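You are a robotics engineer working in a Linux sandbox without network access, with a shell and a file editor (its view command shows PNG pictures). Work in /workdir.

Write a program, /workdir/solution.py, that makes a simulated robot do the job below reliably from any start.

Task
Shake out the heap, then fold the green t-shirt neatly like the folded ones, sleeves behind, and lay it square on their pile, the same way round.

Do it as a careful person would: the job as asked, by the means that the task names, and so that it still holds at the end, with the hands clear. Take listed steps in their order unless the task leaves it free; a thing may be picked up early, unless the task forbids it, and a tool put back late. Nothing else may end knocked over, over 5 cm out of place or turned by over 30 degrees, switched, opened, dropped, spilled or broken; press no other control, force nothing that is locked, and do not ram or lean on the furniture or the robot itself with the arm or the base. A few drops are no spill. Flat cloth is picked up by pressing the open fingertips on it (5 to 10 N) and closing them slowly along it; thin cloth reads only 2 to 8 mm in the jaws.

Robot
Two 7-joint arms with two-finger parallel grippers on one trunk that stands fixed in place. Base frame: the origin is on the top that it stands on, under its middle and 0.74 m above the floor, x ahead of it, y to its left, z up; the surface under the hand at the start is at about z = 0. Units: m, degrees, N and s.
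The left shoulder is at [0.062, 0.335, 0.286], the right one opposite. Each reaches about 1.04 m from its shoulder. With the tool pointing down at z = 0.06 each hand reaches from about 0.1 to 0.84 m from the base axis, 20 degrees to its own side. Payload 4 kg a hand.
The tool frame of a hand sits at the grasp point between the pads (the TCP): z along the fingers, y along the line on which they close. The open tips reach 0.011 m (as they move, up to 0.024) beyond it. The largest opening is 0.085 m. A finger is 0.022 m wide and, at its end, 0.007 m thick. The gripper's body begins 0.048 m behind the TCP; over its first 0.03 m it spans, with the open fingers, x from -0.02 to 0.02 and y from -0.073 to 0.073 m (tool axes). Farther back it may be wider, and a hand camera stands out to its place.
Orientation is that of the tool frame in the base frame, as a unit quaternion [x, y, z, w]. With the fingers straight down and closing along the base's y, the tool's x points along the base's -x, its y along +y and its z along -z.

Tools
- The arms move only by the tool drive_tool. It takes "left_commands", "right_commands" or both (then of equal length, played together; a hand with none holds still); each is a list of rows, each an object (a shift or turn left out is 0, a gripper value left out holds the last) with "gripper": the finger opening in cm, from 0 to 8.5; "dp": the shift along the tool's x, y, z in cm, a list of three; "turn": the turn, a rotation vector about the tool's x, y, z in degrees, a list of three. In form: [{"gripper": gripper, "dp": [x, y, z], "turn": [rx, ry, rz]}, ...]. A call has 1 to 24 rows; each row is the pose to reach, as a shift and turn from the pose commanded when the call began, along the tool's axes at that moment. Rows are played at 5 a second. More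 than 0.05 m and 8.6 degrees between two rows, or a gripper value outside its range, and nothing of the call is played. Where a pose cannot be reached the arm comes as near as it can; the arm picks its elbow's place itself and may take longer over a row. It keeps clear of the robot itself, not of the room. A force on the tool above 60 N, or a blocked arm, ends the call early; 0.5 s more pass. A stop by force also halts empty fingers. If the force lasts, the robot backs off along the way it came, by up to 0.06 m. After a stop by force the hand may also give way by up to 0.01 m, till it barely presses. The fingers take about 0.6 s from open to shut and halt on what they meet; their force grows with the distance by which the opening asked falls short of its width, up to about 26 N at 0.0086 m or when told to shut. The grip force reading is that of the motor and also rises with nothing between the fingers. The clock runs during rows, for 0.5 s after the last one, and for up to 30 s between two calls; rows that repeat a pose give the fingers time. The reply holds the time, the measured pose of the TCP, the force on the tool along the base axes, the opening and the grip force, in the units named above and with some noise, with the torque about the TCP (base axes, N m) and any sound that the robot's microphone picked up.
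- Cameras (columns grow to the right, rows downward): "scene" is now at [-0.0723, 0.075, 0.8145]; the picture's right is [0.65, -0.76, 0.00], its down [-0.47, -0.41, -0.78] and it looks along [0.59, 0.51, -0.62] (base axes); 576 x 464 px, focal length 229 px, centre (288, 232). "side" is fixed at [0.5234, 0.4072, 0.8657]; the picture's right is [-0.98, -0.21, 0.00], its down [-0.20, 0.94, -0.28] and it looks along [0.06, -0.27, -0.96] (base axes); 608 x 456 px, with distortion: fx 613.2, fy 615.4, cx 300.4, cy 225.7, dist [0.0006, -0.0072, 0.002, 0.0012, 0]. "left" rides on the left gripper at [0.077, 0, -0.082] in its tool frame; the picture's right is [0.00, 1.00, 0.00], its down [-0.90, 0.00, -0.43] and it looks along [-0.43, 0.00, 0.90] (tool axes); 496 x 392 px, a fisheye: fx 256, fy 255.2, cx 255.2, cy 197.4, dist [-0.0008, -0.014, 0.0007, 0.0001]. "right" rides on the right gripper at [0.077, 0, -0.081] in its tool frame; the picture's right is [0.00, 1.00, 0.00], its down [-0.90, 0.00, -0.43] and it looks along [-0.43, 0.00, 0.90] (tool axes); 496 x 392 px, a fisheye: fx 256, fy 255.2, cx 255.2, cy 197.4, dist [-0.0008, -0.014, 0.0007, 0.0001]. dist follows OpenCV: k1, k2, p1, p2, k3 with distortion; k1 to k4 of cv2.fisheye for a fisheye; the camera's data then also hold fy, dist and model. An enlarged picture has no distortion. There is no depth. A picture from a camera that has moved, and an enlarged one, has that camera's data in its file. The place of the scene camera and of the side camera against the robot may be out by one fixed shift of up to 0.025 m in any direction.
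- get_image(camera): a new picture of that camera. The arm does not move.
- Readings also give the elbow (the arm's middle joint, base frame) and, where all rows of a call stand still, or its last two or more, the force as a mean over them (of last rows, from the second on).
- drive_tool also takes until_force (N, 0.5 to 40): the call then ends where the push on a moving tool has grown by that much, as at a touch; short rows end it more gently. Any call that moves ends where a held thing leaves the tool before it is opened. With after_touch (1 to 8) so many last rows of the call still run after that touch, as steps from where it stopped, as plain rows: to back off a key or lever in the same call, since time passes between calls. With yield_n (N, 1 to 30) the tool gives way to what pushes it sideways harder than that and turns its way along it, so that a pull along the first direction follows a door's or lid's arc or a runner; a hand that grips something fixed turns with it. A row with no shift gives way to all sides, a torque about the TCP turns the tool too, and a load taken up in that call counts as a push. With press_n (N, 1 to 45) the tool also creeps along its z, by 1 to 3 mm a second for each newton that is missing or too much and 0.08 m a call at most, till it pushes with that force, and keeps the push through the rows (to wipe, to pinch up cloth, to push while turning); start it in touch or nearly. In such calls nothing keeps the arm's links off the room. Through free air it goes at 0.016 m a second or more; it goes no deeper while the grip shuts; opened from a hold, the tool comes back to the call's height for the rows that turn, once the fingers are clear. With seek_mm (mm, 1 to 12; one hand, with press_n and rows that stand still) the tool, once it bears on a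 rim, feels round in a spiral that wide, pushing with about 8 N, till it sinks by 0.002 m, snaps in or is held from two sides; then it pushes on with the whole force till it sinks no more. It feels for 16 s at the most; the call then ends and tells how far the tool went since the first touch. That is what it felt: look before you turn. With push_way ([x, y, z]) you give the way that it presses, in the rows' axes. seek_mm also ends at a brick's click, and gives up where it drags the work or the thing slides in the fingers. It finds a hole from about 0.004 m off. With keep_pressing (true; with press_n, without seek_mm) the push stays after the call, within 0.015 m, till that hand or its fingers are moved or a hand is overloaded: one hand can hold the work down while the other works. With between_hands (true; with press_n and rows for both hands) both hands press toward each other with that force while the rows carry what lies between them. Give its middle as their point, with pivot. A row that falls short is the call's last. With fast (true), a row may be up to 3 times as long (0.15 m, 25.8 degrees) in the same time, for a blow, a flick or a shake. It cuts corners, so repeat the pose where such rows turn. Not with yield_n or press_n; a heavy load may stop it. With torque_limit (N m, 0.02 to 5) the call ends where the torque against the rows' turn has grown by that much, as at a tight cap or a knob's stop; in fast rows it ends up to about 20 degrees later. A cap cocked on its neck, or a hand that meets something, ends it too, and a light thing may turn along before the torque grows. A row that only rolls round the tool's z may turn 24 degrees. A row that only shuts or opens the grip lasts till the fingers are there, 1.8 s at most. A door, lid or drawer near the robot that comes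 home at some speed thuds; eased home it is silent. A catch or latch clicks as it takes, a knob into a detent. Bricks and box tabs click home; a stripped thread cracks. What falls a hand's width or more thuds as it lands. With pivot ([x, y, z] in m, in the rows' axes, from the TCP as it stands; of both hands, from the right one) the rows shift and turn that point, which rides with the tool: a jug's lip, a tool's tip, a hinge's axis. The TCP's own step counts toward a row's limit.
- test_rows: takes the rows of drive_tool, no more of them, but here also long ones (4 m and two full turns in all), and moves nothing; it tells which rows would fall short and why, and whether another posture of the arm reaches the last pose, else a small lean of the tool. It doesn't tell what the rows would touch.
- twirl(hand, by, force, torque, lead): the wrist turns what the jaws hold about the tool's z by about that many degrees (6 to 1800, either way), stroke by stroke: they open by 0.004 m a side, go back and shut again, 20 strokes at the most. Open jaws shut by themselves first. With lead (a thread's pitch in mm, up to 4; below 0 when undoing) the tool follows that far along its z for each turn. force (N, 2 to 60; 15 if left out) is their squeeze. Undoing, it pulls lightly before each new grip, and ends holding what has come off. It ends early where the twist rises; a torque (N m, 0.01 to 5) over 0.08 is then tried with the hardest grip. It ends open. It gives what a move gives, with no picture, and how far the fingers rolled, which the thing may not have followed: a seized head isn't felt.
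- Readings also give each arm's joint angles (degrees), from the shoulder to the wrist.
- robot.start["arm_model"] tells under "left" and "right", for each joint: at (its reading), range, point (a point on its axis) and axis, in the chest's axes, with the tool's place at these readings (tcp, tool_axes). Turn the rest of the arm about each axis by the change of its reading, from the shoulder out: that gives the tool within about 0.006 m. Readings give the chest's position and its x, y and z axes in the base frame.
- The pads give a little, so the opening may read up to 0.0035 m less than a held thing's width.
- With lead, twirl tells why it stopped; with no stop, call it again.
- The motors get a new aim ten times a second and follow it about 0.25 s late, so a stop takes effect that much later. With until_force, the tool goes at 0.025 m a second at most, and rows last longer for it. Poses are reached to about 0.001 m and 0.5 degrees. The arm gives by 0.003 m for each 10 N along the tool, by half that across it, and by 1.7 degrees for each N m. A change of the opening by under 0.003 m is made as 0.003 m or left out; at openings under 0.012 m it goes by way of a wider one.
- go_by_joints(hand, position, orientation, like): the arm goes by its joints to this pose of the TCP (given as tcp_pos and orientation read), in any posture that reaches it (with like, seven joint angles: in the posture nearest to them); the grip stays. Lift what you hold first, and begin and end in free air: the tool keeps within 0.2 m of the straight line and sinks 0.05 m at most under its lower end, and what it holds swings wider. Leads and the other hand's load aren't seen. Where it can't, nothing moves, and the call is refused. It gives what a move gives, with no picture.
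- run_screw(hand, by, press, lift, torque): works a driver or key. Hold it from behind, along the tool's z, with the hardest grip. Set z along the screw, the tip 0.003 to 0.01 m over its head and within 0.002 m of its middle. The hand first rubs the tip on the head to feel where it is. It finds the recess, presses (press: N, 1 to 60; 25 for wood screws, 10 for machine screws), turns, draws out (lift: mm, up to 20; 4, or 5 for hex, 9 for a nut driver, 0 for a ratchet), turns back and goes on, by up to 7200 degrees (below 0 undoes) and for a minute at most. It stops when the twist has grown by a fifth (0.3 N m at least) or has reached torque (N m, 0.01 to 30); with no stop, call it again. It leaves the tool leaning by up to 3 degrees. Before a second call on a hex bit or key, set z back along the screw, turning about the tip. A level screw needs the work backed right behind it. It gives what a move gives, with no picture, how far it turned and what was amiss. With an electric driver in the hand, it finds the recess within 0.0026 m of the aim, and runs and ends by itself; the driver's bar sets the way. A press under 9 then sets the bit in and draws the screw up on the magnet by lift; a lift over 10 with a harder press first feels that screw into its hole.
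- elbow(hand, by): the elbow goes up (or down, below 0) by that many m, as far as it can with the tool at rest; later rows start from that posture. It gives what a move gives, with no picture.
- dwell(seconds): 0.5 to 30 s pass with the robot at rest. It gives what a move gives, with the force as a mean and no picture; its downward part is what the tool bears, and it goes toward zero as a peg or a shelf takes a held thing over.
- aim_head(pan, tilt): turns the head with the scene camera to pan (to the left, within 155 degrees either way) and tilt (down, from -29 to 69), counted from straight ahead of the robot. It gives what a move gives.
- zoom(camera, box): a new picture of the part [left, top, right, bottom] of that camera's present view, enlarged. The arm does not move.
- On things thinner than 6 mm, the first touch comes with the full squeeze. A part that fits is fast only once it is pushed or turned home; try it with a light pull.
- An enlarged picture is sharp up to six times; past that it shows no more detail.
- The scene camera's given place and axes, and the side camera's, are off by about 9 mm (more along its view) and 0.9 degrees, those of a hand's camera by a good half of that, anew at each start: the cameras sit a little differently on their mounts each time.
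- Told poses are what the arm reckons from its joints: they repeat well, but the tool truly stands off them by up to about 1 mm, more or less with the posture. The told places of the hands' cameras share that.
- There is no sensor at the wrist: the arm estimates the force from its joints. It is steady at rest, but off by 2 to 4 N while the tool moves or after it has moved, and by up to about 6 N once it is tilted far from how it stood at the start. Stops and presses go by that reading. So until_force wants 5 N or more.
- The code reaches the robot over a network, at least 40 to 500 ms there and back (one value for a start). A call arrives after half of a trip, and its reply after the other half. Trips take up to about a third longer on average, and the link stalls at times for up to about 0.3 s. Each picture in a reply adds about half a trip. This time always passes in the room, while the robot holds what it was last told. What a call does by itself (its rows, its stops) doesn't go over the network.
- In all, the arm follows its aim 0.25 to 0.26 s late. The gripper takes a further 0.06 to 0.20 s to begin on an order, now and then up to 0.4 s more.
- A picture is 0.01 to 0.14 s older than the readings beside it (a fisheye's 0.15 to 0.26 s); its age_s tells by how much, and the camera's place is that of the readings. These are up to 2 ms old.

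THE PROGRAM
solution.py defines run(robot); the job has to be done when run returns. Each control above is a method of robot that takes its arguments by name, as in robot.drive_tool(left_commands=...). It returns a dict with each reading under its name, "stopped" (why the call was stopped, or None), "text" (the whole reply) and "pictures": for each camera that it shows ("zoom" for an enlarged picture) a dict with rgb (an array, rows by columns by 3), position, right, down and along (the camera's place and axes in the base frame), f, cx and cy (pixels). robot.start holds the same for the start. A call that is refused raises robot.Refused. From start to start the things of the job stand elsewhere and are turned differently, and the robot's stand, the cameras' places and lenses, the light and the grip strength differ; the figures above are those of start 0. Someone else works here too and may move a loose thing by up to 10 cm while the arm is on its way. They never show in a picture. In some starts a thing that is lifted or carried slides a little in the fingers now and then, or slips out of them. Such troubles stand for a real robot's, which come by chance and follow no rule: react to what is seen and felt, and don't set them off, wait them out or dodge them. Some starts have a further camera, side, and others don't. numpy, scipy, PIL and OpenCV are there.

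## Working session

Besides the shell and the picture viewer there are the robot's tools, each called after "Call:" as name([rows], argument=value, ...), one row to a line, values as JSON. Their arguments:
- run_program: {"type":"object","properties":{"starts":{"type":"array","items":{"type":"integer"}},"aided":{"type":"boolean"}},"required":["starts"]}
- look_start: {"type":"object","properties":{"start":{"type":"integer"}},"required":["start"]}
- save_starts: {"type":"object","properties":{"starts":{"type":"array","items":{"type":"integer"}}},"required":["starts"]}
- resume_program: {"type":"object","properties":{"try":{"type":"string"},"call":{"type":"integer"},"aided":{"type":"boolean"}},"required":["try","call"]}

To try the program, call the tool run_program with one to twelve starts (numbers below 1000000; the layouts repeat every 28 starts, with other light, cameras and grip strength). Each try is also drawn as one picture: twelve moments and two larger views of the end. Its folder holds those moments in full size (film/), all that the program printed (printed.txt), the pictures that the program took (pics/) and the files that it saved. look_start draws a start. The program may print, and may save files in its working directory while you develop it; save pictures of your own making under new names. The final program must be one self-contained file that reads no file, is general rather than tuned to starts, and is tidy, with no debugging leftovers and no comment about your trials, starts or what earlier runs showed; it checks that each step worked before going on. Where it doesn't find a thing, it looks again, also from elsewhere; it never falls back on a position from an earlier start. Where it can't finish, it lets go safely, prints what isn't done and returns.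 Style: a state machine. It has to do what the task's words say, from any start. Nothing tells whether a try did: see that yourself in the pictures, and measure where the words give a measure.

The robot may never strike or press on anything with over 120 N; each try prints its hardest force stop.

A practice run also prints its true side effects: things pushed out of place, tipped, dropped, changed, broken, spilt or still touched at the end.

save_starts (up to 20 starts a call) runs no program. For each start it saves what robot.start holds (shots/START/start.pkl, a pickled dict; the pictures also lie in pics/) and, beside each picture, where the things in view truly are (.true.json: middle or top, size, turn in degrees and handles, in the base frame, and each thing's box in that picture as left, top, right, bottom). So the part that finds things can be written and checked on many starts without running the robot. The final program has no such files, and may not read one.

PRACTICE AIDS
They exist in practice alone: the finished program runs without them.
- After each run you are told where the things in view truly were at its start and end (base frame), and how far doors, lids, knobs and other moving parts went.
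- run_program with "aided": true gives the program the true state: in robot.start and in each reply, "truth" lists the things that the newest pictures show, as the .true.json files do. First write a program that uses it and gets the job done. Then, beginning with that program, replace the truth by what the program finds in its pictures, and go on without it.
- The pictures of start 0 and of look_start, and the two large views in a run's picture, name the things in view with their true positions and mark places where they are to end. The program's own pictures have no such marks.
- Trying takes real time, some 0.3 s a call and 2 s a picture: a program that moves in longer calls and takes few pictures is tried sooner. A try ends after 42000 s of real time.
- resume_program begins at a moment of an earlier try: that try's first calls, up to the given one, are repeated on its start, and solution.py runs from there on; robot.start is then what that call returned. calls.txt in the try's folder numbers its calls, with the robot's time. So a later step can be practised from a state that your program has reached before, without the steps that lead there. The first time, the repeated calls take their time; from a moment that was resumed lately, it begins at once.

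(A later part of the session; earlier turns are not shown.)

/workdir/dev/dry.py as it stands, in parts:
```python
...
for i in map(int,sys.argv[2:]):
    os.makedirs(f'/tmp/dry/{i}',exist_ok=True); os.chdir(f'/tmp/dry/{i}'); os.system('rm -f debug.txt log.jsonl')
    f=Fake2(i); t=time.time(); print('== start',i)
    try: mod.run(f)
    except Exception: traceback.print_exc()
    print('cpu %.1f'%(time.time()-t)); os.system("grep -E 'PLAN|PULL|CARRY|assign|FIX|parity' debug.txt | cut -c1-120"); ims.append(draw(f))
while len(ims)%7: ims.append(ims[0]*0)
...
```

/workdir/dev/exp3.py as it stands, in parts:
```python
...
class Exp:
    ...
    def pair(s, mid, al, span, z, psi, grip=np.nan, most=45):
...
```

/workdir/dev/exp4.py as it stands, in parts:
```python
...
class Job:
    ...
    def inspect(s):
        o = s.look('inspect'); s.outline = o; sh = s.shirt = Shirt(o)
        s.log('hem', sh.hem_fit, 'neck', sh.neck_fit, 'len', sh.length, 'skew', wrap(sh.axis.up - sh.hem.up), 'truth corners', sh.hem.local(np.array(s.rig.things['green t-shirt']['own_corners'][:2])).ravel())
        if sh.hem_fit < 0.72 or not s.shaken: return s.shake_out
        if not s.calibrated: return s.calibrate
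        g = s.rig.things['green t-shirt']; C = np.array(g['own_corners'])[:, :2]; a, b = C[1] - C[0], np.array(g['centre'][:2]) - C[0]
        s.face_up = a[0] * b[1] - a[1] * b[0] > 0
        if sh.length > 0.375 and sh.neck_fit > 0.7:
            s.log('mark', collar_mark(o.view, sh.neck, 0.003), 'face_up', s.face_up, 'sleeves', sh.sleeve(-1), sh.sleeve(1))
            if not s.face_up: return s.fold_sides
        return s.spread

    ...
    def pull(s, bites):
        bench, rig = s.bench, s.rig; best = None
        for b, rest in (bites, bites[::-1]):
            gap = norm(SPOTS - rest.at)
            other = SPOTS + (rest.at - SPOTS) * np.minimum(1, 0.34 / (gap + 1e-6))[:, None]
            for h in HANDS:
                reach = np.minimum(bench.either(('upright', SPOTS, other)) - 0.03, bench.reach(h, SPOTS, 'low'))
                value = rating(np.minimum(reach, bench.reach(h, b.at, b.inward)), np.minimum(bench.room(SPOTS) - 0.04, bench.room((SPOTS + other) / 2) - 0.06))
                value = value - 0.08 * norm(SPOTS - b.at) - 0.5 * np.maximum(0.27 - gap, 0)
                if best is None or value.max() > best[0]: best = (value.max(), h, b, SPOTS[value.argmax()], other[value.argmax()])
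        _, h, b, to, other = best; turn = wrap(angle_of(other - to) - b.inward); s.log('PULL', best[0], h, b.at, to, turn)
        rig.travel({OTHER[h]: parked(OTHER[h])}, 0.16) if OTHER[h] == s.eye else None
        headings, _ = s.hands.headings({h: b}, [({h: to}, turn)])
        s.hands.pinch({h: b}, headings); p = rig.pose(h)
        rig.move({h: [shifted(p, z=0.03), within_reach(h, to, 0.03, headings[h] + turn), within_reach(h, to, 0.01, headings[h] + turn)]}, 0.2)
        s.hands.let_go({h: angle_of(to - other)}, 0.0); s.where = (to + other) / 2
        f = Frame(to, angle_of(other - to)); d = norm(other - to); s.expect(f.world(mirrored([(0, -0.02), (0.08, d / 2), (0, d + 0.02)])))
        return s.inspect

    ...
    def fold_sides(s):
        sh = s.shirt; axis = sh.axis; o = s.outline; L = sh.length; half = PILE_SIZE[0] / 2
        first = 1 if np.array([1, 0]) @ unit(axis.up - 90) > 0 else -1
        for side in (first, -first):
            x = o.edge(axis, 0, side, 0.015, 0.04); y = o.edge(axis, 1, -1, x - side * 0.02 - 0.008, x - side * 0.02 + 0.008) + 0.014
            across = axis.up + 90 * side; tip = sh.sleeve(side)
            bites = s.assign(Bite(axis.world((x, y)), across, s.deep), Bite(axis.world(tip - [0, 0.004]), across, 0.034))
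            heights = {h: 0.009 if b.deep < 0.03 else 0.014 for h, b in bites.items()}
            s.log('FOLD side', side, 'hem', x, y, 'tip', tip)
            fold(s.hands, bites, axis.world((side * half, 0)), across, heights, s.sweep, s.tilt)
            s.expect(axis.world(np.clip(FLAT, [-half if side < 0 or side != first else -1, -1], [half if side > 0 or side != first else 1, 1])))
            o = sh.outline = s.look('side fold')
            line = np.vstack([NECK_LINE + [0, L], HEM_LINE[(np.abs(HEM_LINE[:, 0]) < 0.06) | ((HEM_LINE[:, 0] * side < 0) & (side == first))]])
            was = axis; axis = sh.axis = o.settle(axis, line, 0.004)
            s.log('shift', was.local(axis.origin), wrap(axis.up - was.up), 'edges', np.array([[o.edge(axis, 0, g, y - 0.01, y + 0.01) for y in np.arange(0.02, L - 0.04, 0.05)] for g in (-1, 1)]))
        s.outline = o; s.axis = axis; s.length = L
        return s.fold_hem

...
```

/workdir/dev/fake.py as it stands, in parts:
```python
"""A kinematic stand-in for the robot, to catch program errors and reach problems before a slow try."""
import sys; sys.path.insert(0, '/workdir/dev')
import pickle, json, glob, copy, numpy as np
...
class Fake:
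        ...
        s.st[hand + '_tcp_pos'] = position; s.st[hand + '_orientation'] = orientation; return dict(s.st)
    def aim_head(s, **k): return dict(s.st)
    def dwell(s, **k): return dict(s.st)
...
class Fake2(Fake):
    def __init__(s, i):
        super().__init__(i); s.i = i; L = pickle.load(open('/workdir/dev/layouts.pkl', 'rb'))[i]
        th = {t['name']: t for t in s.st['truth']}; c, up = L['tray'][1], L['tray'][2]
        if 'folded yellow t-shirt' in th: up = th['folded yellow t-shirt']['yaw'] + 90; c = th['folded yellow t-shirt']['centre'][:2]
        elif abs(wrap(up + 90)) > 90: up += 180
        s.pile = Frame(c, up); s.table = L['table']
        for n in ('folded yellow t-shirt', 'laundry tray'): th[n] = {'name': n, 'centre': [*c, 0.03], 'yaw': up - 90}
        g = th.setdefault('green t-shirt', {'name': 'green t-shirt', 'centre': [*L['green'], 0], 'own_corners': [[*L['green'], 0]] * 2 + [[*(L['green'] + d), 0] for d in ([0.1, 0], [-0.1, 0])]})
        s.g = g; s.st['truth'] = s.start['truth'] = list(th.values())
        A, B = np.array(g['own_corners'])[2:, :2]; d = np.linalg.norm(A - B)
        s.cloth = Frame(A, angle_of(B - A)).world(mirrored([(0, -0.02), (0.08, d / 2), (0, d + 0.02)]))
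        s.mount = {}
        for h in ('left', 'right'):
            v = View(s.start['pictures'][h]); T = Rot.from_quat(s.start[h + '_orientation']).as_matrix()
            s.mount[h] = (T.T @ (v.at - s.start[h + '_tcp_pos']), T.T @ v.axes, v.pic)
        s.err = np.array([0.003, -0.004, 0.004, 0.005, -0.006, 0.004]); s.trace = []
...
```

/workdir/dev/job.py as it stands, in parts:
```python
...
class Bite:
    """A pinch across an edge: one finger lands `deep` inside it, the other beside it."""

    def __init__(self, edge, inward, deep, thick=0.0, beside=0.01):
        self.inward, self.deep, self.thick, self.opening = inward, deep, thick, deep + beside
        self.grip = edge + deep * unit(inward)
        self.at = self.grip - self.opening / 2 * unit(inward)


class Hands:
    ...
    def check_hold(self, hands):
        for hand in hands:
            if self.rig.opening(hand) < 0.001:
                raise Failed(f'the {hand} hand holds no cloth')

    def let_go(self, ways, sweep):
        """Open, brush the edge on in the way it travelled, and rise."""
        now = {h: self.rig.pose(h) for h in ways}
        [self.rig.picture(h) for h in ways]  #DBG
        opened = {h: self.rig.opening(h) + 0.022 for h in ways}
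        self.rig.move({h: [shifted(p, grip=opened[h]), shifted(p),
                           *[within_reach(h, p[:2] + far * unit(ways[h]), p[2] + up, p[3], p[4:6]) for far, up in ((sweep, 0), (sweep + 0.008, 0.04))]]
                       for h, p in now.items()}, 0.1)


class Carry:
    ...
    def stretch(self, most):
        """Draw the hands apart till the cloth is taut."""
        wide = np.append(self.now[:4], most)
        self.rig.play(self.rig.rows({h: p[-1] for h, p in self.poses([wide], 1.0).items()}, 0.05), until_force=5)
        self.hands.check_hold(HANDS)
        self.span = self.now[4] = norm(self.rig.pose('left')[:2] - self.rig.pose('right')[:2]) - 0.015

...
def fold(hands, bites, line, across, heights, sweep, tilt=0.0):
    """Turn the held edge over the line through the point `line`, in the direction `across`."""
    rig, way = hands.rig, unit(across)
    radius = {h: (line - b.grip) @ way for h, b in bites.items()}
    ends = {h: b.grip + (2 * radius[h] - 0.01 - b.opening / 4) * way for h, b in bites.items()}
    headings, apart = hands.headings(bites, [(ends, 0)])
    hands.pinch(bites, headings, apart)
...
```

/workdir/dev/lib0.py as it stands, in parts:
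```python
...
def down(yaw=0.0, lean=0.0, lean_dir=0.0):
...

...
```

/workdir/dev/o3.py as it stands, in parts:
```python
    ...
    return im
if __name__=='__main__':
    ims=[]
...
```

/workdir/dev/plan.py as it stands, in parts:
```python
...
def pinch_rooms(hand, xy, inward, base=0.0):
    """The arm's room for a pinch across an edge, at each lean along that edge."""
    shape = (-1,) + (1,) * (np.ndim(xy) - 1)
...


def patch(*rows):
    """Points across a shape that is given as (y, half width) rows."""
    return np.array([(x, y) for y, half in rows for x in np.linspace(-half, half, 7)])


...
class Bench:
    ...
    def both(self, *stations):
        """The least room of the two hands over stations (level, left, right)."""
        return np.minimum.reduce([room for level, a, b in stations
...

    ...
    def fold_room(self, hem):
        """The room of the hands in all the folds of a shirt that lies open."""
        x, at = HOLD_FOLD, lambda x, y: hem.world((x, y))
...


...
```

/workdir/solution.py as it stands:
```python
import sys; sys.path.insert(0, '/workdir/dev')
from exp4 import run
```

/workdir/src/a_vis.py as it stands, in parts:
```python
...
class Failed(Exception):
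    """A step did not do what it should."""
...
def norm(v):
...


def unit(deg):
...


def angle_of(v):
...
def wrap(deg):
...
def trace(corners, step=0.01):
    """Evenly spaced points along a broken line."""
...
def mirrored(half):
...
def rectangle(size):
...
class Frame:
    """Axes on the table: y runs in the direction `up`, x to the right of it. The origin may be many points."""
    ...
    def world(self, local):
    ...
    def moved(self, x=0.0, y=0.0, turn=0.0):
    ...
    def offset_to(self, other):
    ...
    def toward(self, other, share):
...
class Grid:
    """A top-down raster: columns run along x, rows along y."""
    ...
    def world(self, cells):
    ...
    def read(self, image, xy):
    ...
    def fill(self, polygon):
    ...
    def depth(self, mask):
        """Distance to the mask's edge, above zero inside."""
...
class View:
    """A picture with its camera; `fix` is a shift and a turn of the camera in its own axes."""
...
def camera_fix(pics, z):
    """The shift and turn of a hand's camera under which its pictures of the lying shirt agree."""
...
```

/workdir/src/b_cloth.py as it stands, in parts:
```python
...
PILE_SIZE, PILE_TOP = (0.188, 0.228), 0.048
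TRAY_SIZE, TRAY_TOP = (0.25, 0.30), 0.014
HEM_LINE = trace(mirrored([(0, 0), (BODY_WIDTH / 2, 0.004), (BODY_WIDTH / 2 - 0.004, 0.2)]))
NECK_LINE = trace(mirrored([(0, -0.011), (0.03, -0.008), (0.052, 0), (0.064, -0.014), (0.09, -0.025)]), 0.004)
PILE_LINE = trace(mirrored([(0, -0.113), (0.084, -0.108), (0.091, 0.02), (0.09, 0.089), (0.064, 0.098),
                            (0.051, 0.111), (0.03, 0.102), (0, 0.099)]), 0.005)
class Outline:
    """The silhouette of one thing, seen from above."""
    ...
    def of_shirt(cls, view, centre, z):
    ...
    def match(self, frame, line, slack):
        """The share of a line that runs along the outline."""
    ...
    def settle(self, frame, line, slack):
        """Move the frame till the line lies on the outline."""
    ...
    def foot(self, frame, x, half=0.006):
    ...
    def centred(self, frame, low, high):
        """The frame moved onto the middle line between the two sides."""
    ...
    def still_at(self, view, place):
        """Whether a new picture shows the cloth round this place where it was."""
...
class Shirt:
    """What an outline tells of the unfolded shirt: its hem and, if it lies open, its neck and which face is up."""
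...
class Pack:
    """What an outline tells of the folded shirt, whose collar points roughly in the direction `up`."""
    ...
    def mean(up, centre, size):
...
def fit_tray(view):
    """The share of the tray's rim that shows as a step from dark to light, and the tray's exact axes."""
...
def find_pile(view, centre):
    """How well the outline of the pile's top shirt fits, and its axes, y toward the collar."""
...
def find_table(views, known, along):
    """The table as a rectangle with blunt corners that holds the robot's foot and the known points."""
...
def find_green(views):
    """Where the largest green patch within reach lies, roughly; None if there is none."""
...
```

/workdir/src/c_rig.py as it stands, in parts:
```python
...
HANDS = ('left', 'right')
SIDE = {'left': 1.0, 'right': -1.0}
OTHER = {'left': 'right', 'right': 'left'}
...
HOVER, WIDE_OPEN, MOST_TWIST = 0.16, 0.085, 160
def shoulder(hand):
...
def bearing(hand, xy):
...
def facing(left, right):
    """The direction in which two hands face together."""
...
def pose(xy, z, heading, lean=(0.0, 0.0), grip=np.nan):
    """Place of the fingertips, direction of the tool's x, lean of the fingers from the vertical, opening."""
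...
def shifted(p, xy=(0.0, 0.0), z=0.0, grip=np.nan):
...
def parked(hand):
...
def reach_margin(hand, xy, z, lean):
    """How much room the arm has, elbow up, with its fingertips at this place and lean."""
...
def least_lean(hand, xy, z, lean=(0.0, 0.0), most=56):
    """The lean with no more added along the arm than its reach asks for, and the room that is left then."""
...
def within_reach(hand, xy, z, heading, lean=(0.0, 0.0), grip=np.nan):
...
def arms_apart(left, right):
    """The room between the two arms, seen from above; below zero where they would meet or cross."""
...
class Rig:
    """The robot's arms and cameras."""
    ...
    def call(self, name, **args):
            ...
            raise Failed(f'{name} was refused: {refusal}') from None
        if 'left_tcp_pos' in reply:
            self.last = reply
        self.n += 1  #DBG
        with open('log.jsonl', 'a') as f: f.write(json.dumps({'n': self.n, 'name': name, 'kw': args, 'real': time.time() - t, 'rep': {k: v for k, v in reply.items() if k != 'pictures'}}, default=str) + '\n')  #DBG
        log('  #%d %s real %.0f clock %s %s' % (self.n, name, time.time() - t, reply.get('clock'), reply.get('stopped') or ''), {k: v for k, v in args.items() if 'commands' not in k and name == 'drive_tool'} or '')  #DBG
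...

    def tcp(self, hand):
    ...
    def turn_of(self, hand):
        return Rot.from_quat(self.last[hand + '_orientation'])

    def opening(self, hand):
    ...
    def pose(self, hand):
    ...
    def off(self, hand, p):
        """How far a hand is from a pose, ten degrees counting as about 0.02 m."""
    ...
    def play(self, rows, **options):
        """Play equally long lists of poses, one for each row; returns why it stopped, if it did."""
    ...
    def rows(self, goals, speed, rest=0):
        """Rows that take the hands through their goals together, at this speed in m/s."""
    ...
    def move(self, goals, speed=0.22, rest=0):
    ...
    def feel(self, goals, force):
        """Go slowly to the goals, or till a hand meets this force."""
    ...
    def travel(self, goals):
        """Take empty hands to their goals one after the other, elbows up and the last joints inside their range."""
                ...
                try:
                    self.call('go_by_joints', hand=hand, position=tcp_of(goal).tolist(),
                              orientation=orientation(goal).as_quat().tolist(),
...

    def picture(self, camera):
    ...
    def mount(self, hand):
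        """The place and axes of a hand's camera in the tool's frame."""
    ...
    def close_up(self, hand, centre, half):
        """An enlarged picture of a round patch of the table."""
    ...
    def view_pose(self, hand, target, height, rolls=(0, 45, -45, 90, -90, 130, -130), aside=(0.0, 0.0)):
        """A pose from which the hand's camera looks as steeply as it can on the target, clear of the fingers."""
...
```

```bash
cd /workdir
cat > src/d_plan.py <<'E'
from c_rig import *  #CUT
# ---------------------------------------------------------------- Where to work

SPOTS = Grid((0.08, -0.6), (0.8, 0.66), 0.015).xy.reshape(-1, 2)
FEET = (((0.0, 0.0), 0.08), (shoulder('left'), 0.06), (shoulder('right'), 0.06))
LEVELS = {'upright': (0.0, 0), 'low': (0.02, 20), 'middle': (0.22, 36), 'high': (0.45, 50)}
EDGE_LEANS = np.array([0, 6, -6, 12, -12, 18, -18, 24, -24])
LEAN_APART, RIM_LEAN = 12.0, 12.0


def patch(*rows):
    """Points across a shape that is given as (y, half width) rows."""
    return np.array([(x, y) for y, half in rows for x in np.linspace(-half, half, 7)])


HUNG_BY_TIPS = patch((0, 0.2), (0.07, 0.18), (0.14, 0.17), (0.21, 0.17), (0.29, 0.17))
LYING_OPEN = patch((-0.02, 0.17), (0.07, 0.17), (0.15, 0.165), (0.23, 0.205), (0.305, 0.255), (0.37, 0.14), (0.42, 0.06))


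def pinch_rooms(hand, xy, inward, base=0.0, z=0.0):
    """The arm's room for a pinch across an edge, at each lean along that edge."""
    shape = (-1,) + (1,) * (np.ndim(xy) - 1)
    leans = np.multiply.outer(EDGE_LEANS.reshape(shape), unit(inward + 90)) + base
    return np.minimum(reach_margin(hand, xy, z, leans), 0.04 - 0.0012 * np.abs(EDGE_LEANS).reshape(shape))


def pair_room(left, right):
    """The room of the two hands at two bites."""
    return min(pinch_rooms('left', left.at, left.inward).max(), pinch_rooms('right', right.at, right.inward).max(),
               arms_apart(left.at, right.at))


@functools.lru_cache(maxsize=None)
def reach_map(hand, level):
    if level in LEVELS:
        return least_lean(hand, ROOM.xy, LEVELS[level][0], most=LEVELS[level][1])[1]
    return pinch_rooms(hand, ROOM.xy, level).max(0)


def reach(hand, xy, level):
    """The room of a hand at a named level, or in a pinch whose level is the direction in which it closes."""
    return ROOM.read(reach_map(hand, level if level in LEVELS else round(level / 10) % 18 * 10), xy)


def both_reach(*stations):
    """The least room of the two hands over stations (level, left, right)."""
    return np.minimum.reduce([room for level, a, b in stations
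                              for room in (reach('left', a, level), reach('right', b, level), arms_apart(a, b))])


def either_way(*stations):
    return np.maximum(both_reach(*stations), both_reach(*[(level, b, a) for level, a, b in stations]))


def fold_room(hem):
    """The room of the hands in all the folds of a shirt that lies open."""
    def at(x, y):
        return hem.world((x, y))
    sides = [either_way((hem.up + 90, at(s * 0.155, 0.015), at(s * 0.235, 0.32)), ('low', at(s * 0.03, 0.015), at(-s * 0.05, 0.32)))
             for s in (-1, 1)]
    half = both_reach(*[(level, at(-0.072, y), at(0.072, y)) for level, y in ((hem.up, 0), (hem.up, 0.2), ('low', 0.39))])
    return np.minimum.reduce([*sides, half])


def turn_over_room(pile, left, right):
    """The room of two hands that lay a pack, taken at these places, on the pile; and their lean as they let go."""
    aim = wrap(pile.up + 180)
    rooms, twists = [], [facing(left, right) - bearing(h, xy) + 0 * norm(pile.origin) for h, xy in zip(HANDS, (left, right))]
    for y, z in ((0.22, 0.24), (0.07, 0.12), (-0.08, 0.012)):
        tips = [pile.world((SIDE[h] * 0.074, y)) for h in HANDS]
        leans, room = zip(*[least_lean(h, xy, PILE_TOP + z, LEAN_APART * unit(aim - 90 * SIDE[h])) for h, xy in zip(HANDS, tips)])
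        rooms += [*room, arms_apart(*tips), arms_apart(*map(wrist_over, tips, leans)) - 0.04]
        twists += [aim - bearing(h, xy) for h, xy in zip(HANDS, tips)]
    twist = np.minimum(*[np.abs(np.array(twists) + quarter).max(0) for quarter in (-90, 90)])
    return np.minimum.reduce([*rooms, (MOST_TWIST - twist) * 0.002]), np.maximum(*map(norm, leans))


def rim_grip(tray):
    """Where the fingertips go on the tray's rim, in the middle of the side by the collars, and their lean."""
    return tray.world((0, TRAY_SIZE[1] / 2 - 0.004)), RIM_LEAN * unit(tray.up + 180)


def rating(hands, cloth):
    """Room for the hands and for the cloth as one figure, in which any lack counts heavily."""
    lack = np.minimum(2 * hands, 0) + np.minimum(cloth, 0)
    return np.minimum(2 * hands, 0.04) + np.minimum(cloth, 0.03) + 3 * lack + 0.05 * (hands + cloth)


def best_spot(score):
    """The best score for a lay toward the robot, and the frame at which that lay ends."""
    found = []
    for up in range(-110, 111, 5):
        value = score(Frame(SPOTS, up)) - 0.00005 * abs(up)
        found.append((value.max(), Frame(SPOTS[value.argmax()], up)))
    return max(found, key=lambda f: f[0])


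class Bench:
    """The table with the robot's feet and the tray on it."""

    def __init__(self, table, tray):
        self.tray = tray
        self.on_table = ROOM.depth(ROOM.fill(table))
        self.off_feet = np.minimum.reduce([norm(ROOM.xy - foot) - radius for foot, radius in FEET])
        self.off_tray = -ROOM.depth(ROOM.fill(tray.world(rectangle(TRAY_SIZE))))
        self.free = np.minimum.reduce([self.on_table, self.off_feet, self.off_tray])

    def room(self, xy):
        return ROOM.read(self.free, xy)

    def floor(self, xy):
        """The height of what lies under the cloth at this place."""
        beyond = np.abs(self.tray.local(xy))
        return PILE_TOP if (beyond < np.array(PILE_SIZE) / 2 + 0.005).all() else TRAY_TOP * (beyond < np.array(TRAY_SIZE) / 2).all()

    def lay_room(self, end, span, hang, shape):
        """The room of the hands and of the cloth in a lay that ends at y = 0."""
        x, at = span / 2, end.world
        hands = both_reach(*[(level, at((-x, y)), at((x, y))) for level, y in (('low', 0), ('middle', hang / 2), ('high', hang + 0.06))])
        clear = [ROOM.read(self.off_tray, at((s * x, y))) - 0.07 for s in (-1, 1) for y in (-0.03, 0.03, 0.09)]
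        return np.minimum.reduce([hands, *clear]), np.minimum.reduce([self.room(at(p)) for p in shape])

    def drag_target(self, bites):
        """Which hand drags which of two bites where, so that both hands reach them after; and where the other ends."""
        found = []
        for (bite, rest), hand in itertools.product((bites, bites[::-1]), HANDS):
            gap = norm(SPOTS - rest.at)
            trailing = SPOTS + (rest.at - SPOTS) * np.minimum(1, 0.34 / (gap + 1e-6))[:, None]
            hands = np.minimum(either_way(('upright', SPOTS, trailing)) - 0.03, reach(hand, SPOTS, 'low'))
            cloth = np.minimum.reduce([self.room(SPOTS) - 0.05, self.room((SPOTS + trailing) / 2) - 0.06, self.room(trailing)])
            value = rating(np.minimum(hands, reach(hand, bite.at, bite.inward)), cloth)
            value -= 0.08 * norm(SPOTS - bite.at) + 0.5 * np.maximum(0.27 - gap, 0)
            found.append((value.max(), hand, bite, SPOTS[value.argmax()], trailing[value.argmax()]))
        log('DRAG', max(f[0] for f in found))  #DBG
        return max(found, key=lambda f: f[0])[1:]

    def tray_target(self, hand, pack, left, right):
        """Where this hand should draw the tray so that both hands can lay the pack on it."""
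        clear = np.minimum(self.off_feet - 0.015, -ROOM.depth(ROOM.fill(pack.points)) - 0.025)
        rim, found = trace(rectangle(TRAY_SIZE), 0.04), []
        near = SPOTS[norm(SPOTS - self.tray.origin) < 0.4]
        for turn in range(-120, 121, 10):
            rooms = []
            for share in np.linspace(0.2, 1, 5):
                tray = self.tray.toward(Frame(near, self.tray.up + turn), share)
                xy, lean = rim_grip(tray)
                rooms += [ROOM.read(self.on_table, tray.origin) - 0.11, reach_margin(hand, xy, 0.0, lean) - 0.005,
                          *[ROOM.read(clear, tray.world(p)) for p in rim]]
            spots = near[np.minimum.reduce(rooms) > 0]
            if len(spots):
                room, lean = turn_over_room(Frame(spots, self.tray.up + turn), left, right)
                value = 10 * np.minimum(room, 0.012) - 0.001 * lean - 0.03 * norm(spots - self.tray.origin) - 0.0001 * abs(turn)
                found.append((value.max(), Frame(spots[value.argmax()], self.tray.up + turn)))
        return max(found, key=lambda f: f[0], default=(0, self.tray))[1]
E
cat > src/e_hands.py <<'E'
from d_plan import *  #CUT
# ---------------------------------------------------------------- Handling cloth

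class Bite:
    """A pinch across an edge: one finger lands `deep` inside it, the other beside it."""

    def __init__(self, edge, inward, deep, thick=0.0, floor=0.0):
        self.inward, self.thick, self.floor, self.opening = inward, thick, floor, deep + 0.011
        self.grip = edge + deep * unit(inward)
        self.at = self.grip - self.opening / 2 * unit(inward)


def shared_out(bites):
    """The hands for one or two bites."""
    if len(bites) == 1:
        return {max(HANDS, key=lambda h: pinch_rooms(h, bites[0].at, bites[0].inward).max()): bites[0]}
    order = max((bites, bites[::-1]), key=lambda b: pair_room(*b) + 0.1 * arms_apart(b[0].at, b[1].at))
    return dict(zip(HANDS, order))


def leans_apart(places):
    """Two hands that work close together lean away from each other."""
    if len(places) == 1:
        return {h: np.zeros(2) for h in places}
    gap = places['right'] - places['left']
    return {h: SIDE[h] * LEAN_APART * np.clip((0.32 - norm(gap)) / 0.07, 0, 1) * unit(angle_of(gap)) for h in HANDS}


def headings_for(bites, stations):
    """Wrist headings for the bites that last through the stations (places, turn), the cameras not facing each other."""
    options = {}
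    for hand, bite in bites.items():
        options[hand] = []
        for heading in wrap(bite.inward + 90) + np.arange(-360, 361, 180):
            twist = max(abs(heading + turn - bearing(hand, at[hand])) for at, turn in [({hand: bite.at}, 0), *stations])
            gap = bites[OTHER[hand]].at - bite.at if len(bites) > 1 else np.ones(2)
            options[hand].append((twist + 30 * max(twist - MOST_TWIST, 0), norm(gap) < 0.25 and gap @ unit(heading) > 0, heading))
    best = min(itertools.product(*options.values()), key=lambda c: sum(o[0] for o in c) + 100 * sum(o[1] for o in c) ** 4)
    log('headings', best)  #DBG
    return {h: o[2] for h, o in zip(options, best)}


class Hands:
    """Pinching, folding and letting go of cloth, and sliding the tray."""

    def __init__(self, rig):
        self.rig, self.taken = rig, {}

    def come_down(self, low, above):
        """Bring the hands over these poses and down to a height above them; an idle hand is parked."""
        rig = self.rig
        goals = {h: within_reach(h, low[h][:2], HOVER + 0.01, low[h][3], low[h][4:6]) if h in low else parked(h) for h in HANDS}
        rig.travel({h: goals[h] for h in sorted(HANDS, key=lambda h: (h in low, -rig.off(h, parked(h))))})
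        rig.move({h: within_reach(h, p[:2], p[2] + above, p[3], p[4:6], p[6]) for h, p in low.items()})

    def touch_down(self, low):
        self.rig.feel(low, 12)
        if any(self.rig.pose(h)[2] > p[2] + 0.012 for h, p in low.items()):
            raise Failed('something is in the way of the fingers')

    def pinch(self, bites, headings, outline):
        """Press the open fingertips on the cloth and close them along it."""
        rig, low, apart = self.rig, {}, leans_apart({h: b.at for h, b in bites.items()})
        for hand, bite in bites.items():
            lean = apart[hand] + math.degrees(bite.thick / bite.opening) * unit(bite.inward)
            rooms = pinch_rooms(hand, bite.at, bite.inward, lean, bite.floor)
            if rooms.max() < -0.012:
                raise Failed(f'the cloth is out of the {hand} arm\'s reach')
            lean = lean + EDGE_LEANS[rooms.argmax()] * unit(bite.inward + 90)
            low[hand] = pose(bite.at, bite.floor + 0.006 + bite.thick + 0.0002 * norm(lean), headings[hand], lean, bite.opening)
            log('pinch', hand, low[hand], rooms.max())  #DBG
        self.come_down(low, 0.05)
        if not all(outline.still_at(rig.picture(h), b.at) for h, b in bites.items()):
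            raise Failed('the shirt has been moved')
        self.touch_down(low)
        self.taken = {h: rig.pose(h) for h in bites}
        stopped = rig.play({h: [p] * 3 + [shifted(p, grip=0.0)] for h, p in self.taken.items()}, press_n=7)
        if stopped:
            raise Failed(stopped)
        self.check_hold()

    def check_hold(self):
        for hand in self.taken:
            if self.rig.opening(hand) < 0.001:
                raise Failed(f'the {hand} hand holds no cloth')

    def let_go(self, way=0.0, sweep=0.0):
        """Open, brush the edge on in the way it travelled, and rise."""
        rig, paths = self.rig, {}
        for hand in self.taken:
            p = rig.pose(hand)
            paths[hand] = [shifted(p, grip=min(rig.opening(hand) + 0.022, WIDE_OPEN)), shifted(p),
                           *[within_reach(hand, p[:2] + far * unit(way), p[2] + up, p[3], p[4:6])
                             for far, up in ((sweep, 0), (sweep + 0.008, 0.04))]]
        rig.move(paths, 0.1)
        self.taken = {}

    def put_back(self):
        """Lower what the hands still hold to where they took it, and let go."""
        rig = self.rig
        if self.taken:
            now = {h: rig.pose(h) for h in self.taken}
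            if any(norm(now[h][:3] - p[:3]) > 0.03 for h, p in self.taken.items()):
                over = {h: within_reach(h, p[:2], p[2] + 0.05, p[3], p[4:6]) for h, p in self.taken.items()}
                rig.play(rig.rows({h: [shifted(now[h], z=max(0.08 - now[h][2], 0)), over[h]] for h in now}, 0.15))
                rig.feel({h: shifted(rig.pose(h), z=p[2] + 0.005 - rig.pose(h)[2]) for h, p in self.taken.items()}, 12)
            self.let_go()

    def fold(self, bites, outline, line, across, heights, sweep, widen=0.0):
        """Turn the held edge over the line through the point `line`, in the direction `across`."""
        way = unit(across)
        radius = {h: (line - b.grip) @ way for h, b in bites.items()}
        middle = np.mean([b.at for b in bites.values()], 0)
        ends = {h: b.grip + (2 * radius[h] - 0.01 - b.opening / 4) * way + widen * unit(angle_of(b.at - middle))
                for h, b in bites.items()}
        headings, apart = headings_for(bites, [(ends, 0)]), leans_apart(ends)
        self.pinch(bites, headings, outline)
        path = {h: [] for h in bites}
        for share in np.linspace(0, 1, math.ceil(max(6, 3 * max(radius.values()) / 0.034)) + 1)[1:]:
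            along, rise = (1 - math.cos(math.pi * share)) / 2, math.sin(math.pi * share)
            for h, b in bites.items():
                z = 0.004 + along * (heights[h] - 0.004) + 0.8 * radius[h] * rise
                lean = along * apart[h] + (1 - along) * self.taken[h][4:6]
                path[h].append(within_reach(h, b.at + along * (ends[h] - b.at), z, headings[h], lean))
        self.rig.move(path, rest=1)
        self.let_go(across, sweep)

    def slide_tray(self, hand, tray, goal):
        """Take the tray by its rim and slide it along the table."""
        rig, turn = self.rig, wrap(goal.up - tray.up)
        rim = Bite(tray.world((0, TRAY_SIZE[1] / 2)), tray.up + 180, 0.018)
        heading = headings_for({hand: rim}, [({hand: rim_grip(goal)[0]}, turn)])[hand]
        path = []
        for share in np.linspace(0, 1, 9):
            xy, lean = rim_grip(tray.toward(goal, share))
            path.append(pose(xy, 0.005, heading + share * turn, lean))
        self.come_down({hand: shifted(path[0], grip=rim.opening)}, 0.065)
        self.touch_down({hand: path[0]})
        rig.move({hand: [path[0], shifted(path[0], grip=0.0), path[0]]}, 0.05)
        try:
            if rig.opening(hand) < 0.002:
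                raise Failed('the fingers missed the rim of the tray')
            stopped = rig.play(rig.rows({hand: path[1:]}, 0.05, rest=1), until_force=20)
            if stopped:
                raise Failed(stopped)
        finally:
            p = rig.pose(hand)
            rig.move({hand: [shifted(p, grip=rim.opening), shifted(p), shifted(p, -0.1 * np.radians(p[4:6]), 0.1)]}, 0.12)


class Carry:
    """Two hands that hold one edge and move as one, to lay the cloth so that they end at y = 0 of the frame `end`.

    Their state is the place and height of their middle, the direction in which they face and their distance.
    The cloth hangs by `hang` and is drawn along by `drag` once it lies; `sign` is the left hand's side in `end`.
    """

    def __init__(self, hands, bites, outline, end, sign, span, hang, drag=0.04, floor=0.0):
        self.hands, self.rig = hands, hands.rig
        self.end, self.sign, self.span, self.hang, self.drag, self.floor = end, sign, span, hang, drag, floor
        left, right = bites['left'], bites['right']
        self.now = np.array([*(left.at + right.at) / 2, max(left.floor, right.floor), facing(left.at, right.at), norm(left.at - right.at)])
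        self.body = unit(left.inward) + unit(right.inward)
        stations = [self.state(0, 0), self.top()]
        headings = headings_for(bites, [(self.places(s), s[3] - self.now[3]) for s in stations])
        self.offset = {h: headings[h] - self.now[3] for h in HANDS}
        hands.pinch(bites, headings, outline)

    def state(self, y, z):
        return np.array([*self.end.world((0, y)), self.floor + z, wrap(self.end.up + 90 + 90 * self.sign), self.span])

    def top(self):
        return self.state(self.hang + self.drag + 0.02, self.hang + 0.04)

    def places(self, state):
        return {h: state[:2] + SIDE[h] * state[4] / 2 * unit(state[3] + 90) for h in HANDS}

    def poses(self, states, step=0.036):
        path = {h: [] for h in HANDS}
        for state in states:
            change = state - self.now
            count = max(1, math.ceil(max((norm(change[:3]) + abs(change[4]) / 2) / step, abs(change[3]) / 6)))
            for s in np.linspace(self.now, state, count + 1)[1:]:
                places = self.places(s)
                for h, lean in leans_apart(places).items():
                    path[h].append(within_reach(h, places[h], s[2], self.offset[h] + s[3], lean))
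            self.now = state
        return path

    def lift(self):
        clear, top = self.now + [0, 0, 0.04, 0, 0], self.top()
        free = self.now + [*(0.15 * self.hang * self.body), 0, 0, 0]
        free += 0.3 * (top - free)
        free[2] = top[2] - 0.03
        self.rig.move(self.poses([clear, free, top]), rest=1)
        self.hands.check_hold()

    def stretch(self, most):
        """Draw the hands apart till the cloth is taut."""
        self.rig.feel({h: path[-1] for h, path in self.poses([np.append(self.now[:4], most)], 1.0).items()}, 5)
        self.hands.check_hold()
        self.span = self.now[4] = norm(self.rig.pose('left')[:2] - self.rig.pose('right')[:2]) - 0.015
        log('SPAN', self.span)  #DBG

    def shake(self):
        top = self.now
        self.rig.move(self.poses([top - [0, 0, 0.07, 0, 0], top] * 3, 0.1), 0.7, rest=1)
        self.hands.check_hold()

    def lay(self, height, sweep=0.0):
        states = [self.state(self.hang + self.drag, self.hang + 0.005), self.state(self.drag, height + 0.008), self.state(0, height)]
        self.rig.move(self.poses(states), rest=1)
        self.hands.let_go(self.end.up + 180, sweep)
E
cat > src/f_job.py <<'E'
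from e_hands import *  #CUT
# ---------------------------------------------------------------- The job

LOOKOUTS = np.array([(0.42, 0.38), (0.55, 0.25), (0.3, 0.6)])
FOLD_HALF, PINCH_DRAG = 0.09, 0.016
MOST_TRIES = {'survey': 3, 'fetch': 6, 'shake_out': 7, 'spread': 9, 'fold_side': 10, 'fold_hem': 5,
              'fetch_tray': 5, 'stack': 6, 'return_tray': 6}
MOST_TROUBLES = 12


class Job:
    """The state machine. A state does one step and returns the next state.

    The `inspect` states look at what the last step left and choose the next one; after any trouble
    the hands put down what they hold and the last of them looks again.
    """

    def __init__(self, robot):
        self.rig = Rig(robot)
        self.hands = Hands(self.rig)
        self.tries, self.check = collections.Counter(), self.survey
        self.eye = self.table = self.bench = None
        self.tray = self.tray_home = self.pile_on_tray = None
        self.where = self.outline = self.shirt = self.axis = self.pack = None
        self.held_at, self.folded, self.turned_over = [], set(), False
        self.deeper, self.lay_error = 0.0, np.zeros(3)
        self.undone = 'the shirt is not folded and not on the pile'
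        self.v = variants(self)  #DBG

    def run(self):
        state = self.survey
        while state:
            name = state.__name__
            self.tries[name] += 1
            log('STATE', name, self.rig.last['clock'])  #DBG
            if self.tries[name] > MOST_TRIES.get(name, 60) or self.tries['troubles'] > MOST_TROUBLES:
                break
            try:
                state = state()
            except Failed as trouble:
                print(f'{name}: {trouble}')
                log('FAILED', name, trouble)  #DBG
                self.tries['troubles'] += 1
                self.deeper = min(self.deeper + 0.005, 0.012) if self.hands.taken else self.deeper
                self.attempt(self.hands.put_back)
                state = self.check
            state = self.v.cut(name, state)  #DBG
        if self.tray_home and self.tray_is_away():
            self.attempt(self.return_tray)
            self.undone = '; '.join(filter(None, (self.undone, 'the tray may not be back in its place')))
        self.attempt(lambda: self.rig.travel({h: parked(h) for h in HANDS}))
        print(f'Not done: {self.undone}.' if self.undone else 'The shirt lies folded on the pile.')
        print('clock', self.rig.last['clock'], {k: v for k, v in self.tries.items() if k in MOST_TRIES})  #DBG

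    def attempt(self, step):
        """Try a step; if it fails, open the hands where they are."""
        try:
            step()
        except Failed as trouble:
            print(trouble)
            log('FAILED attempt', trouble)  #DBG
            self.hands.taken = {}
            self.rig.play({h: [shifted(self.rig.pose(h), grip=0.04)] for h in HANDS})

    # Looking

    def look_round(self, turn):
        """Pictures of the whole table from the head and from both hands."""
        rig, spot = self.rig, LOOKOUTS[turn % len(LOOKOUTS)]
        views = [rig.picture('scene')]
        rig.travel({h: rig.view_pose(h, spot * [1, SIDE[h]], 0.6) for h in sorted(HANDS, key=lambda h: -SIDE[h] * rig.tcp(h)[1])})
        return views + [rig.picture(camera) for camera in ('scene', *HANDS)]

    def look_at(self, place, half, height, **how):
        rig, other = self.rig, OTHER[self.eye]
        rig.travel({other: parked(other), self.eye: rig.view_pose(self.eye, place, height, **how)})
        return rig.close_up(self.eye, place, half)

    def see_shirt(self, half=0.3, z=0.004):
        for turn in range(4):
            self.outline = Outline.of_shirt(self.look_at(self.where, half, 0.52 + 0.03 * turn), self.where, z)
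            log('LOOK', self.check.__name__, 'call', self.rig.n, 'area', self.outline.area, self.outline.whole)  #DBG
            place = self.outline.centre if self.outline.area > 0.004 else find_green(self.look_round(turn))
            self.where, half = self.where if place is None else place, 0.36
            if self.outline.whole:
                return self.outline
        raise Failed('the shirt is not in sight as a whole')

    def place_tray(self, tray):
        self.tray = tray.moved(turn=180 * (abs(wrap(tray.up - self.tray.up)) > 90))
        self.bench = self.table is not None and Bench(self.table, self.tray)

    def see_tray(self):
        """Look at the tray from above and, where the pile's top shirt shows, note how that lies on it."""
        for turn in range(4):
            view = self.look_at(self.tray.origin, 0.25 + 0.05 * turn, 0.48 + 0.04 * turn)
            fit, tray = fit_tray(view)
            log('TRAY call', self.rig.n, fit, tray.origin, tray.up)  #DBG
            if fit > 0.6:
                shift = norm(tray.origin - self.tray.origin)
                self.place_tray(tray)
                if shift < 0.05:
                    break
            elif turn:
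                self.place_tray(max(map(find_tray, self.look_round(turn)), key=lambda f: f[0])[1])
        else:
            raise Failed('the tray is not in sight')
        fit, pile = find_pile(view, self.tray.origin)
        log('PILE', fit, pile and np.array(self.tray.offset_to(pile)))  #DBG
        if fit > 0.8 or (fit > 0.65 and not self.pile_on_tray):
            self.tray.up += 180 * (abs(wrap(pile.up - self.tray.up)) > 90)
            self.pile_on_tray = self.tray.offset_to(pile)
        return view

    def glance_at_tray(self):
        """Follow the tray if it has been moved; returns whether it shows from where the hand is."""
        fit, tray = fit_tray(self.rig.picture(self.eye))
        log('GLANCE call', self.rig.n, fit, self.tray.local(tray.origin), wrap(2 * (tray.up - self.tray.up)) / 2)  #DBG
        if fit > 0.6 and norm(tray.origin - self.tray.origin) > 0.015:
            self.place_tray(tray)
        return fit > 0.6

    def pile(self):
        return self.tray.moved(*self.pile_on_tray)

    def tray_is_away(self):
        x, y, turn = self.tray_home.offset_to(self.tray)
        return math.hypot(x, y) > 0.015 or abs(turn) > 6

    def survey(self):
        views = self.look_round(self.tries['survey'] - 1)
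        self.tray = max(map(find_tray, views), key=lambda f: f[0])[1]
        self.where = find_green(views)
        self.eye = 'left' if self.tray.origin[1] > 0 else 'right'
        views.append(self.see_tray())
        if self.where is None or not self.pile_on_tray:
            raise Failed('the green shirt or the pile is not in sight')
        self.table = find_table(views, [self.tray.origin, self.where], self.tray.up)
        self.place_tray(self.tray)
        log('TABLE', self.table.ravel(), 'green', self.where)  #DBG
        self.rig.call('aim_head', pan=float(np.clip(angle_of(self.tray.origin) * 0.5, -30, 35)), tilt=52)  #DBG
        return self.inspect

    def calibrate(self):
        """Look at the shirt with the wrist turned both ways, to find how the camera truly sits."""
        az, pics = bearing(self.eye, self.where), [self.outline.view.pic]
        for roll in (-110, 110):
            view = self.look_at(self.where, 0.33, 0.52, rolls=(roll,), aside=0.05 * unit(az + roll))
            if Outline.of_shirt(view, self.where, 0.004).whole:
                pics.append(view.pic)
        self.rig.fix[self.eye] = camera_fix(pics, 0.005)
        self.see_tray()
        return self.inspect

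    # Opening the shirt out

    def inspect(self):
        self.check, self.folded, self.turned_over = self.inspect, set(), False
        self.undone = 'the shirt is not folded and not on the pile'
        self.shirt = shirt = Shirt(self.see_shirt())
        if not self.glance_at_tray():
            self.see_tray()
        if self.bench.room(self.where) < -0.05 and norm(self.where - self.tray.origin) < 0.15:
            return self.fetch
        if self.tray_home:
            return self.return_tray
        if not (self.held_at and shirt.shows_hem):
            return self.shake_out if pair_room(*self.tip_bites().values()) > 0.004 else self.fetch
        if self.eye not in self.rig.fix:
            return self.calibrate
        if shirt.lies_open and not shirt.face_up:
            bites = [shared_out(self.side_bites(shirt.axis, side)) for side in (-1, 1)]
            room = min(fold_room(shirt.axis), *[self.bench.room(b.at) for pair in bites for b in pair.values()])
            log('ready', shirt.smooth, 'room', room, fold_room(shirt.axis))  #DBG
            self.tries['open'] += 1
            if (shirt.smooth and room > 0) or self.tries['open'] > 2:
                self.axis = shirt.axis
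                return self.fold_side
        return self.spread

    def tip_bites(self):
        """Two tips of the crumpled shirt, other than the two by which it was last shaken."""
        pairs = self.outline.tips()
        new = [p for p in pairs if not self.held_at or max(norm(self.held_at[-1] - tip).min() for tip, _ in p) > 0.09]
        return shared_out([Bite(tip, inward, 0.04, floor=self.bench.floor(tip + 0.04 * unit(inward))) for tip, inward in (new or pairs)[0]])

    def fetch(self):
        """Drag the shirt by one tip to where both hands reach it."""
        hand, bite, to, trailing = self.bench.drag_target(list(self.tip_bites().values()))
        turn = wrap(angle_of(trailing - to) - bite.inward)
        heading = headings_for({hand: bite}, [({hand: to}, turn)])[hand]
        self.hands.pinch({hand: bite}, {hand: heading}, self.outline)
        self.rig.move({hand: [within_reach(hand, xy, z, heading + share * turn)
                              for xy, z, share in ((bite.at, 0.065, 0), (to, 0.065, 1), (to, 0.01, 1))]}, 0.2)
        self.hands.let_go(angle_of(to - trailing))
        self.where = (to + trailing) / 2
        self.v.expect(Frame(to, angle_of(trailing - to)).world(mirrored([(0, -0.02), (0.08, norm(trailing - to) / 2), (0, norm(trailing - to) + 0.02)])))  #DBG
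        return self.inspect

    def shake_out(self):
        """Lift the shirt by two tips, draw it taut, shake it and lay it down."""
        bites, hang = self.tip_bites(), 0.36 if self.held_at else 0.29

        def score(end):
            hands, cloth = self.bench.lay_room(end, 0.44, hang, HUNG_BY_TIPS * [1, hang / 0.29])
            hem = either_way((end.up, end.world((0.15, hang)), end.world((-0.15, hang))))
            return rating(np.minimum(hands, hem - 0.01), cloth - 0.02)

        value, end = best_spot(score)
        log('PLAN shake', value, end.origin, end.up)  #DBG
        if value < -0.1:
            raise Failed('there is no room to shake the shirt out')
        carry = Carry(self.hands, bites, self.outline, end, -1, min(0.3, norm(bites['left'].at - bites['right'].at) + 0.1), hang)
        carry.lift()
        carry.stretch(0.47)
        carry.shake()
        carry.lay(0.01)
        self.where = end.world((0, hang / 2))
        self.held_at.append(end.world([(-carry.span / 2, 0), (carry.span / 2, 0)]))
        self.v.expect(end.world(mirrored([(0, 0.29), (0.161, 0.29), (0.155, 0.05), (0.21, 0.03), (0.2, -0.01), (0, 0)])), self.v.start % 3 == 0)  #DBG
        return self.inspect

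    def corner_bites(self, foot, inset, deep, thick=0.0):
        """Bites across the edge at y = 0 of the frame, near its two corners, by their side."""
        bites = {}
        for side in (-1, 1):
            x = self.outline.side(foot, side, 0.015, 0.04) - side * inset
            edge = foot.world((x, self.outline.foot(foot, x)))
            bites[side] = Bite(edge, foot.up, deep + self.deeper, thick, self.bench.floor(edge + deep * unit(foot.up)))
        return bites

    def spread(self):
        """Lift the shirt by its hem, shake it and lay it open; which hand takes which corner decides which face is up.

        Where the hands can't take the corners so that it lands face down, it is laid crosswise, where they can.
        """
        corners = self.corner_bites(self.shirt.hem, 0.014, 0.024)
        rooms = {side: pair_room(corners[side], corners[-side]) for side in (-1, 1)}
        wanted = {True: 1, False: -1, None: max(rooms, key=rooms.get)}[self.shirt.face_up]
        if max(rooms.values()) < -0.004:
            return self.fetch
        final = rooms[wanted] > -0.004
        side, span = wanted if final else -wanted, norm(corners[1].at - corners[-1].at) + 0.004

        def score(end):
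            hands, cloth = self.bench.lay_room(end, span, 0.41, LYING_OPEN)
            if final:
                return rating(np.minimum(hands, fold_room(end.moved(0, -0.02))), cloth)
            a, b = end.world((0.15, -0.01)), end.world((-0.15, -0.01))
            return rating(np.minimum(hands, both_reach((end.up, a, b), (end.up, b, a)) - 0.015),
                          np.minimum.reduce([cloth + 0.05, self.bench.room(a) - 0.03, self.bench.room(b) - 0.03]))

        value, end = best_spot(score)
        log('PLAN', 'final' if final else 'swap', value, end.origin, end.up, 'side', side, 'span', span, 'rooms', np.array(self.bench.lay_room(end, span, 0.41, LYING_OPEN)), fold_room(end.moved(0, -0.02)))  #DBG
        if value < -0.2:
            raise Failed('there is no room to spread the shirt')
        carry = Carry(self.hands, {'left': corners[side], 'right': corners[-side]}, self.outline, end, -1, span, 0.41)
        carry.lift()
        carry.shake()
        carry.lay(0.008, self.v.spread_sweep)
        self.where = end.world((0, 0.2))
        self.v.expect(end.moved(0, -0.02).world(FLAT), flip=side > 0, open=True)  #DBG
        return self.inspect

    # Folding

    def side_bites(self, axis, side):
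        """Bites at the hem's corner and at the sleeve on one side, as far as they still stick out."""
        outline, length, across = self.outline, self.shirt.length, axis.up + 90 * side
        x = outline.side(axis, side, 0.015, 0.04)
        local = axis.local(outline.points)
        local = local[(local[:, 1] > length - 0.2) & (local[:, 1] < length - 0.04)]
        tip = local[(side * local[:, 0] + 0.25 * local[:, 1]).argmax()] if len(local) else (0.0, 0.0)
        edges = ((x, outline.foot(axis, x - side * 0.02) + 0.014), 0.025), ((tip[0], tip[1] - 0.004), 0.034)
        return [Bite(axis.world(edge), across, deep + self.deeper) for edge, deep in edges if side * edge[0] > FOLD_HALF + 0.035]

    def fold_side(self):
        """Fold one side with its sleeve onto the back."""
        self.check, axis = self.inspect_strip, self.axis
        sides = [s for s in (-1, 1) if self.side_bites(axis, s)]
        side = max(sides, key=lambda s: (s in self.folded, axis.world((s, 0))[0]))
        bites, half = shared_out(self.side_bites(axis, side)), FOLD_HALF
        if len(sides) == 1:
            half -= np.clip(0.6 * (abs(self.outline.side(axis, -side, 0.05, 0.36)) - PILE_SIZE[0] / 2), -0.008, 0.008)
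        heights = {h: 0.009 if axis.local(b.at)[1] < 0.1 else 0.014 for h, b in bites.items()}
        log('FOLD side', side, 'half', half, {h: axis.local(b.grip) for h, b in bites.items()})  #DBG
        self.hands.fold(bites, self.outline, axis.world((side * half, 0)), axis.up + 90 * side, heights, self.v.side_sweep)
        self.folded.add(side)
        self.axis = axis.moved(side * PINCH_DRAG)
        self.v.expect(self.axis.world(np.clip(FLAT, [-0.094 if -1 in self.folded else -1, -1], [0.094 if 1 in self.folded else 1, 1])))  #DBG
        return self.inspect_strip

    def inspect_strip(self):
        self.check, outline, length = self.inspect_strip, self.see_shirt(), self.shirt.length
        neck = NECK_LINE + [0, length]
        unfolded = np.isin(np.sign(HEM_LINE[:, 0]), list(self.folded), invert=True)
        was = self.axis  #DBG
        self.axis = axis = outline.settle(self.axis, np.vstack([neck, HEM_LINE[unfolded | (np.abs(HEM_LINE[:, 0]) < 0.06)]]), 0.004)
        steps = np.linspace(0.04, length - 0.06, 12)
        widths = outline.ends(axis, 0, 1, steps) - outline.ends(axis, 0, -1, steps)
        log('STRIP shift', np.array(was.offset_to(axis)), 'neck', outline.match(axis, neck, 0.008), 'edges', np.array([outline.ends(axis, 0, s, steps) for s in (-1, 1)]), 'widths', widths)  #DBG
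        if outline.match(axis, neck, 0.008) < 0.5 or abs(outline.foot(axis, 0.0, 0.05)) > 0.04:
            return self.inspect
        if any(self.side_bites(axis, side) for side in (-1, 1)):
            return self.fold_side
        if np.abs(widths - PILE_SIZE[0]).max() > 0.04 and self.tries['shake_out'] < 3:
            return self.inspect
        self.axis = outline.centred(axis, 0.04, length - 0.06)
        return self.fold_hem

    def fold_hem(self):
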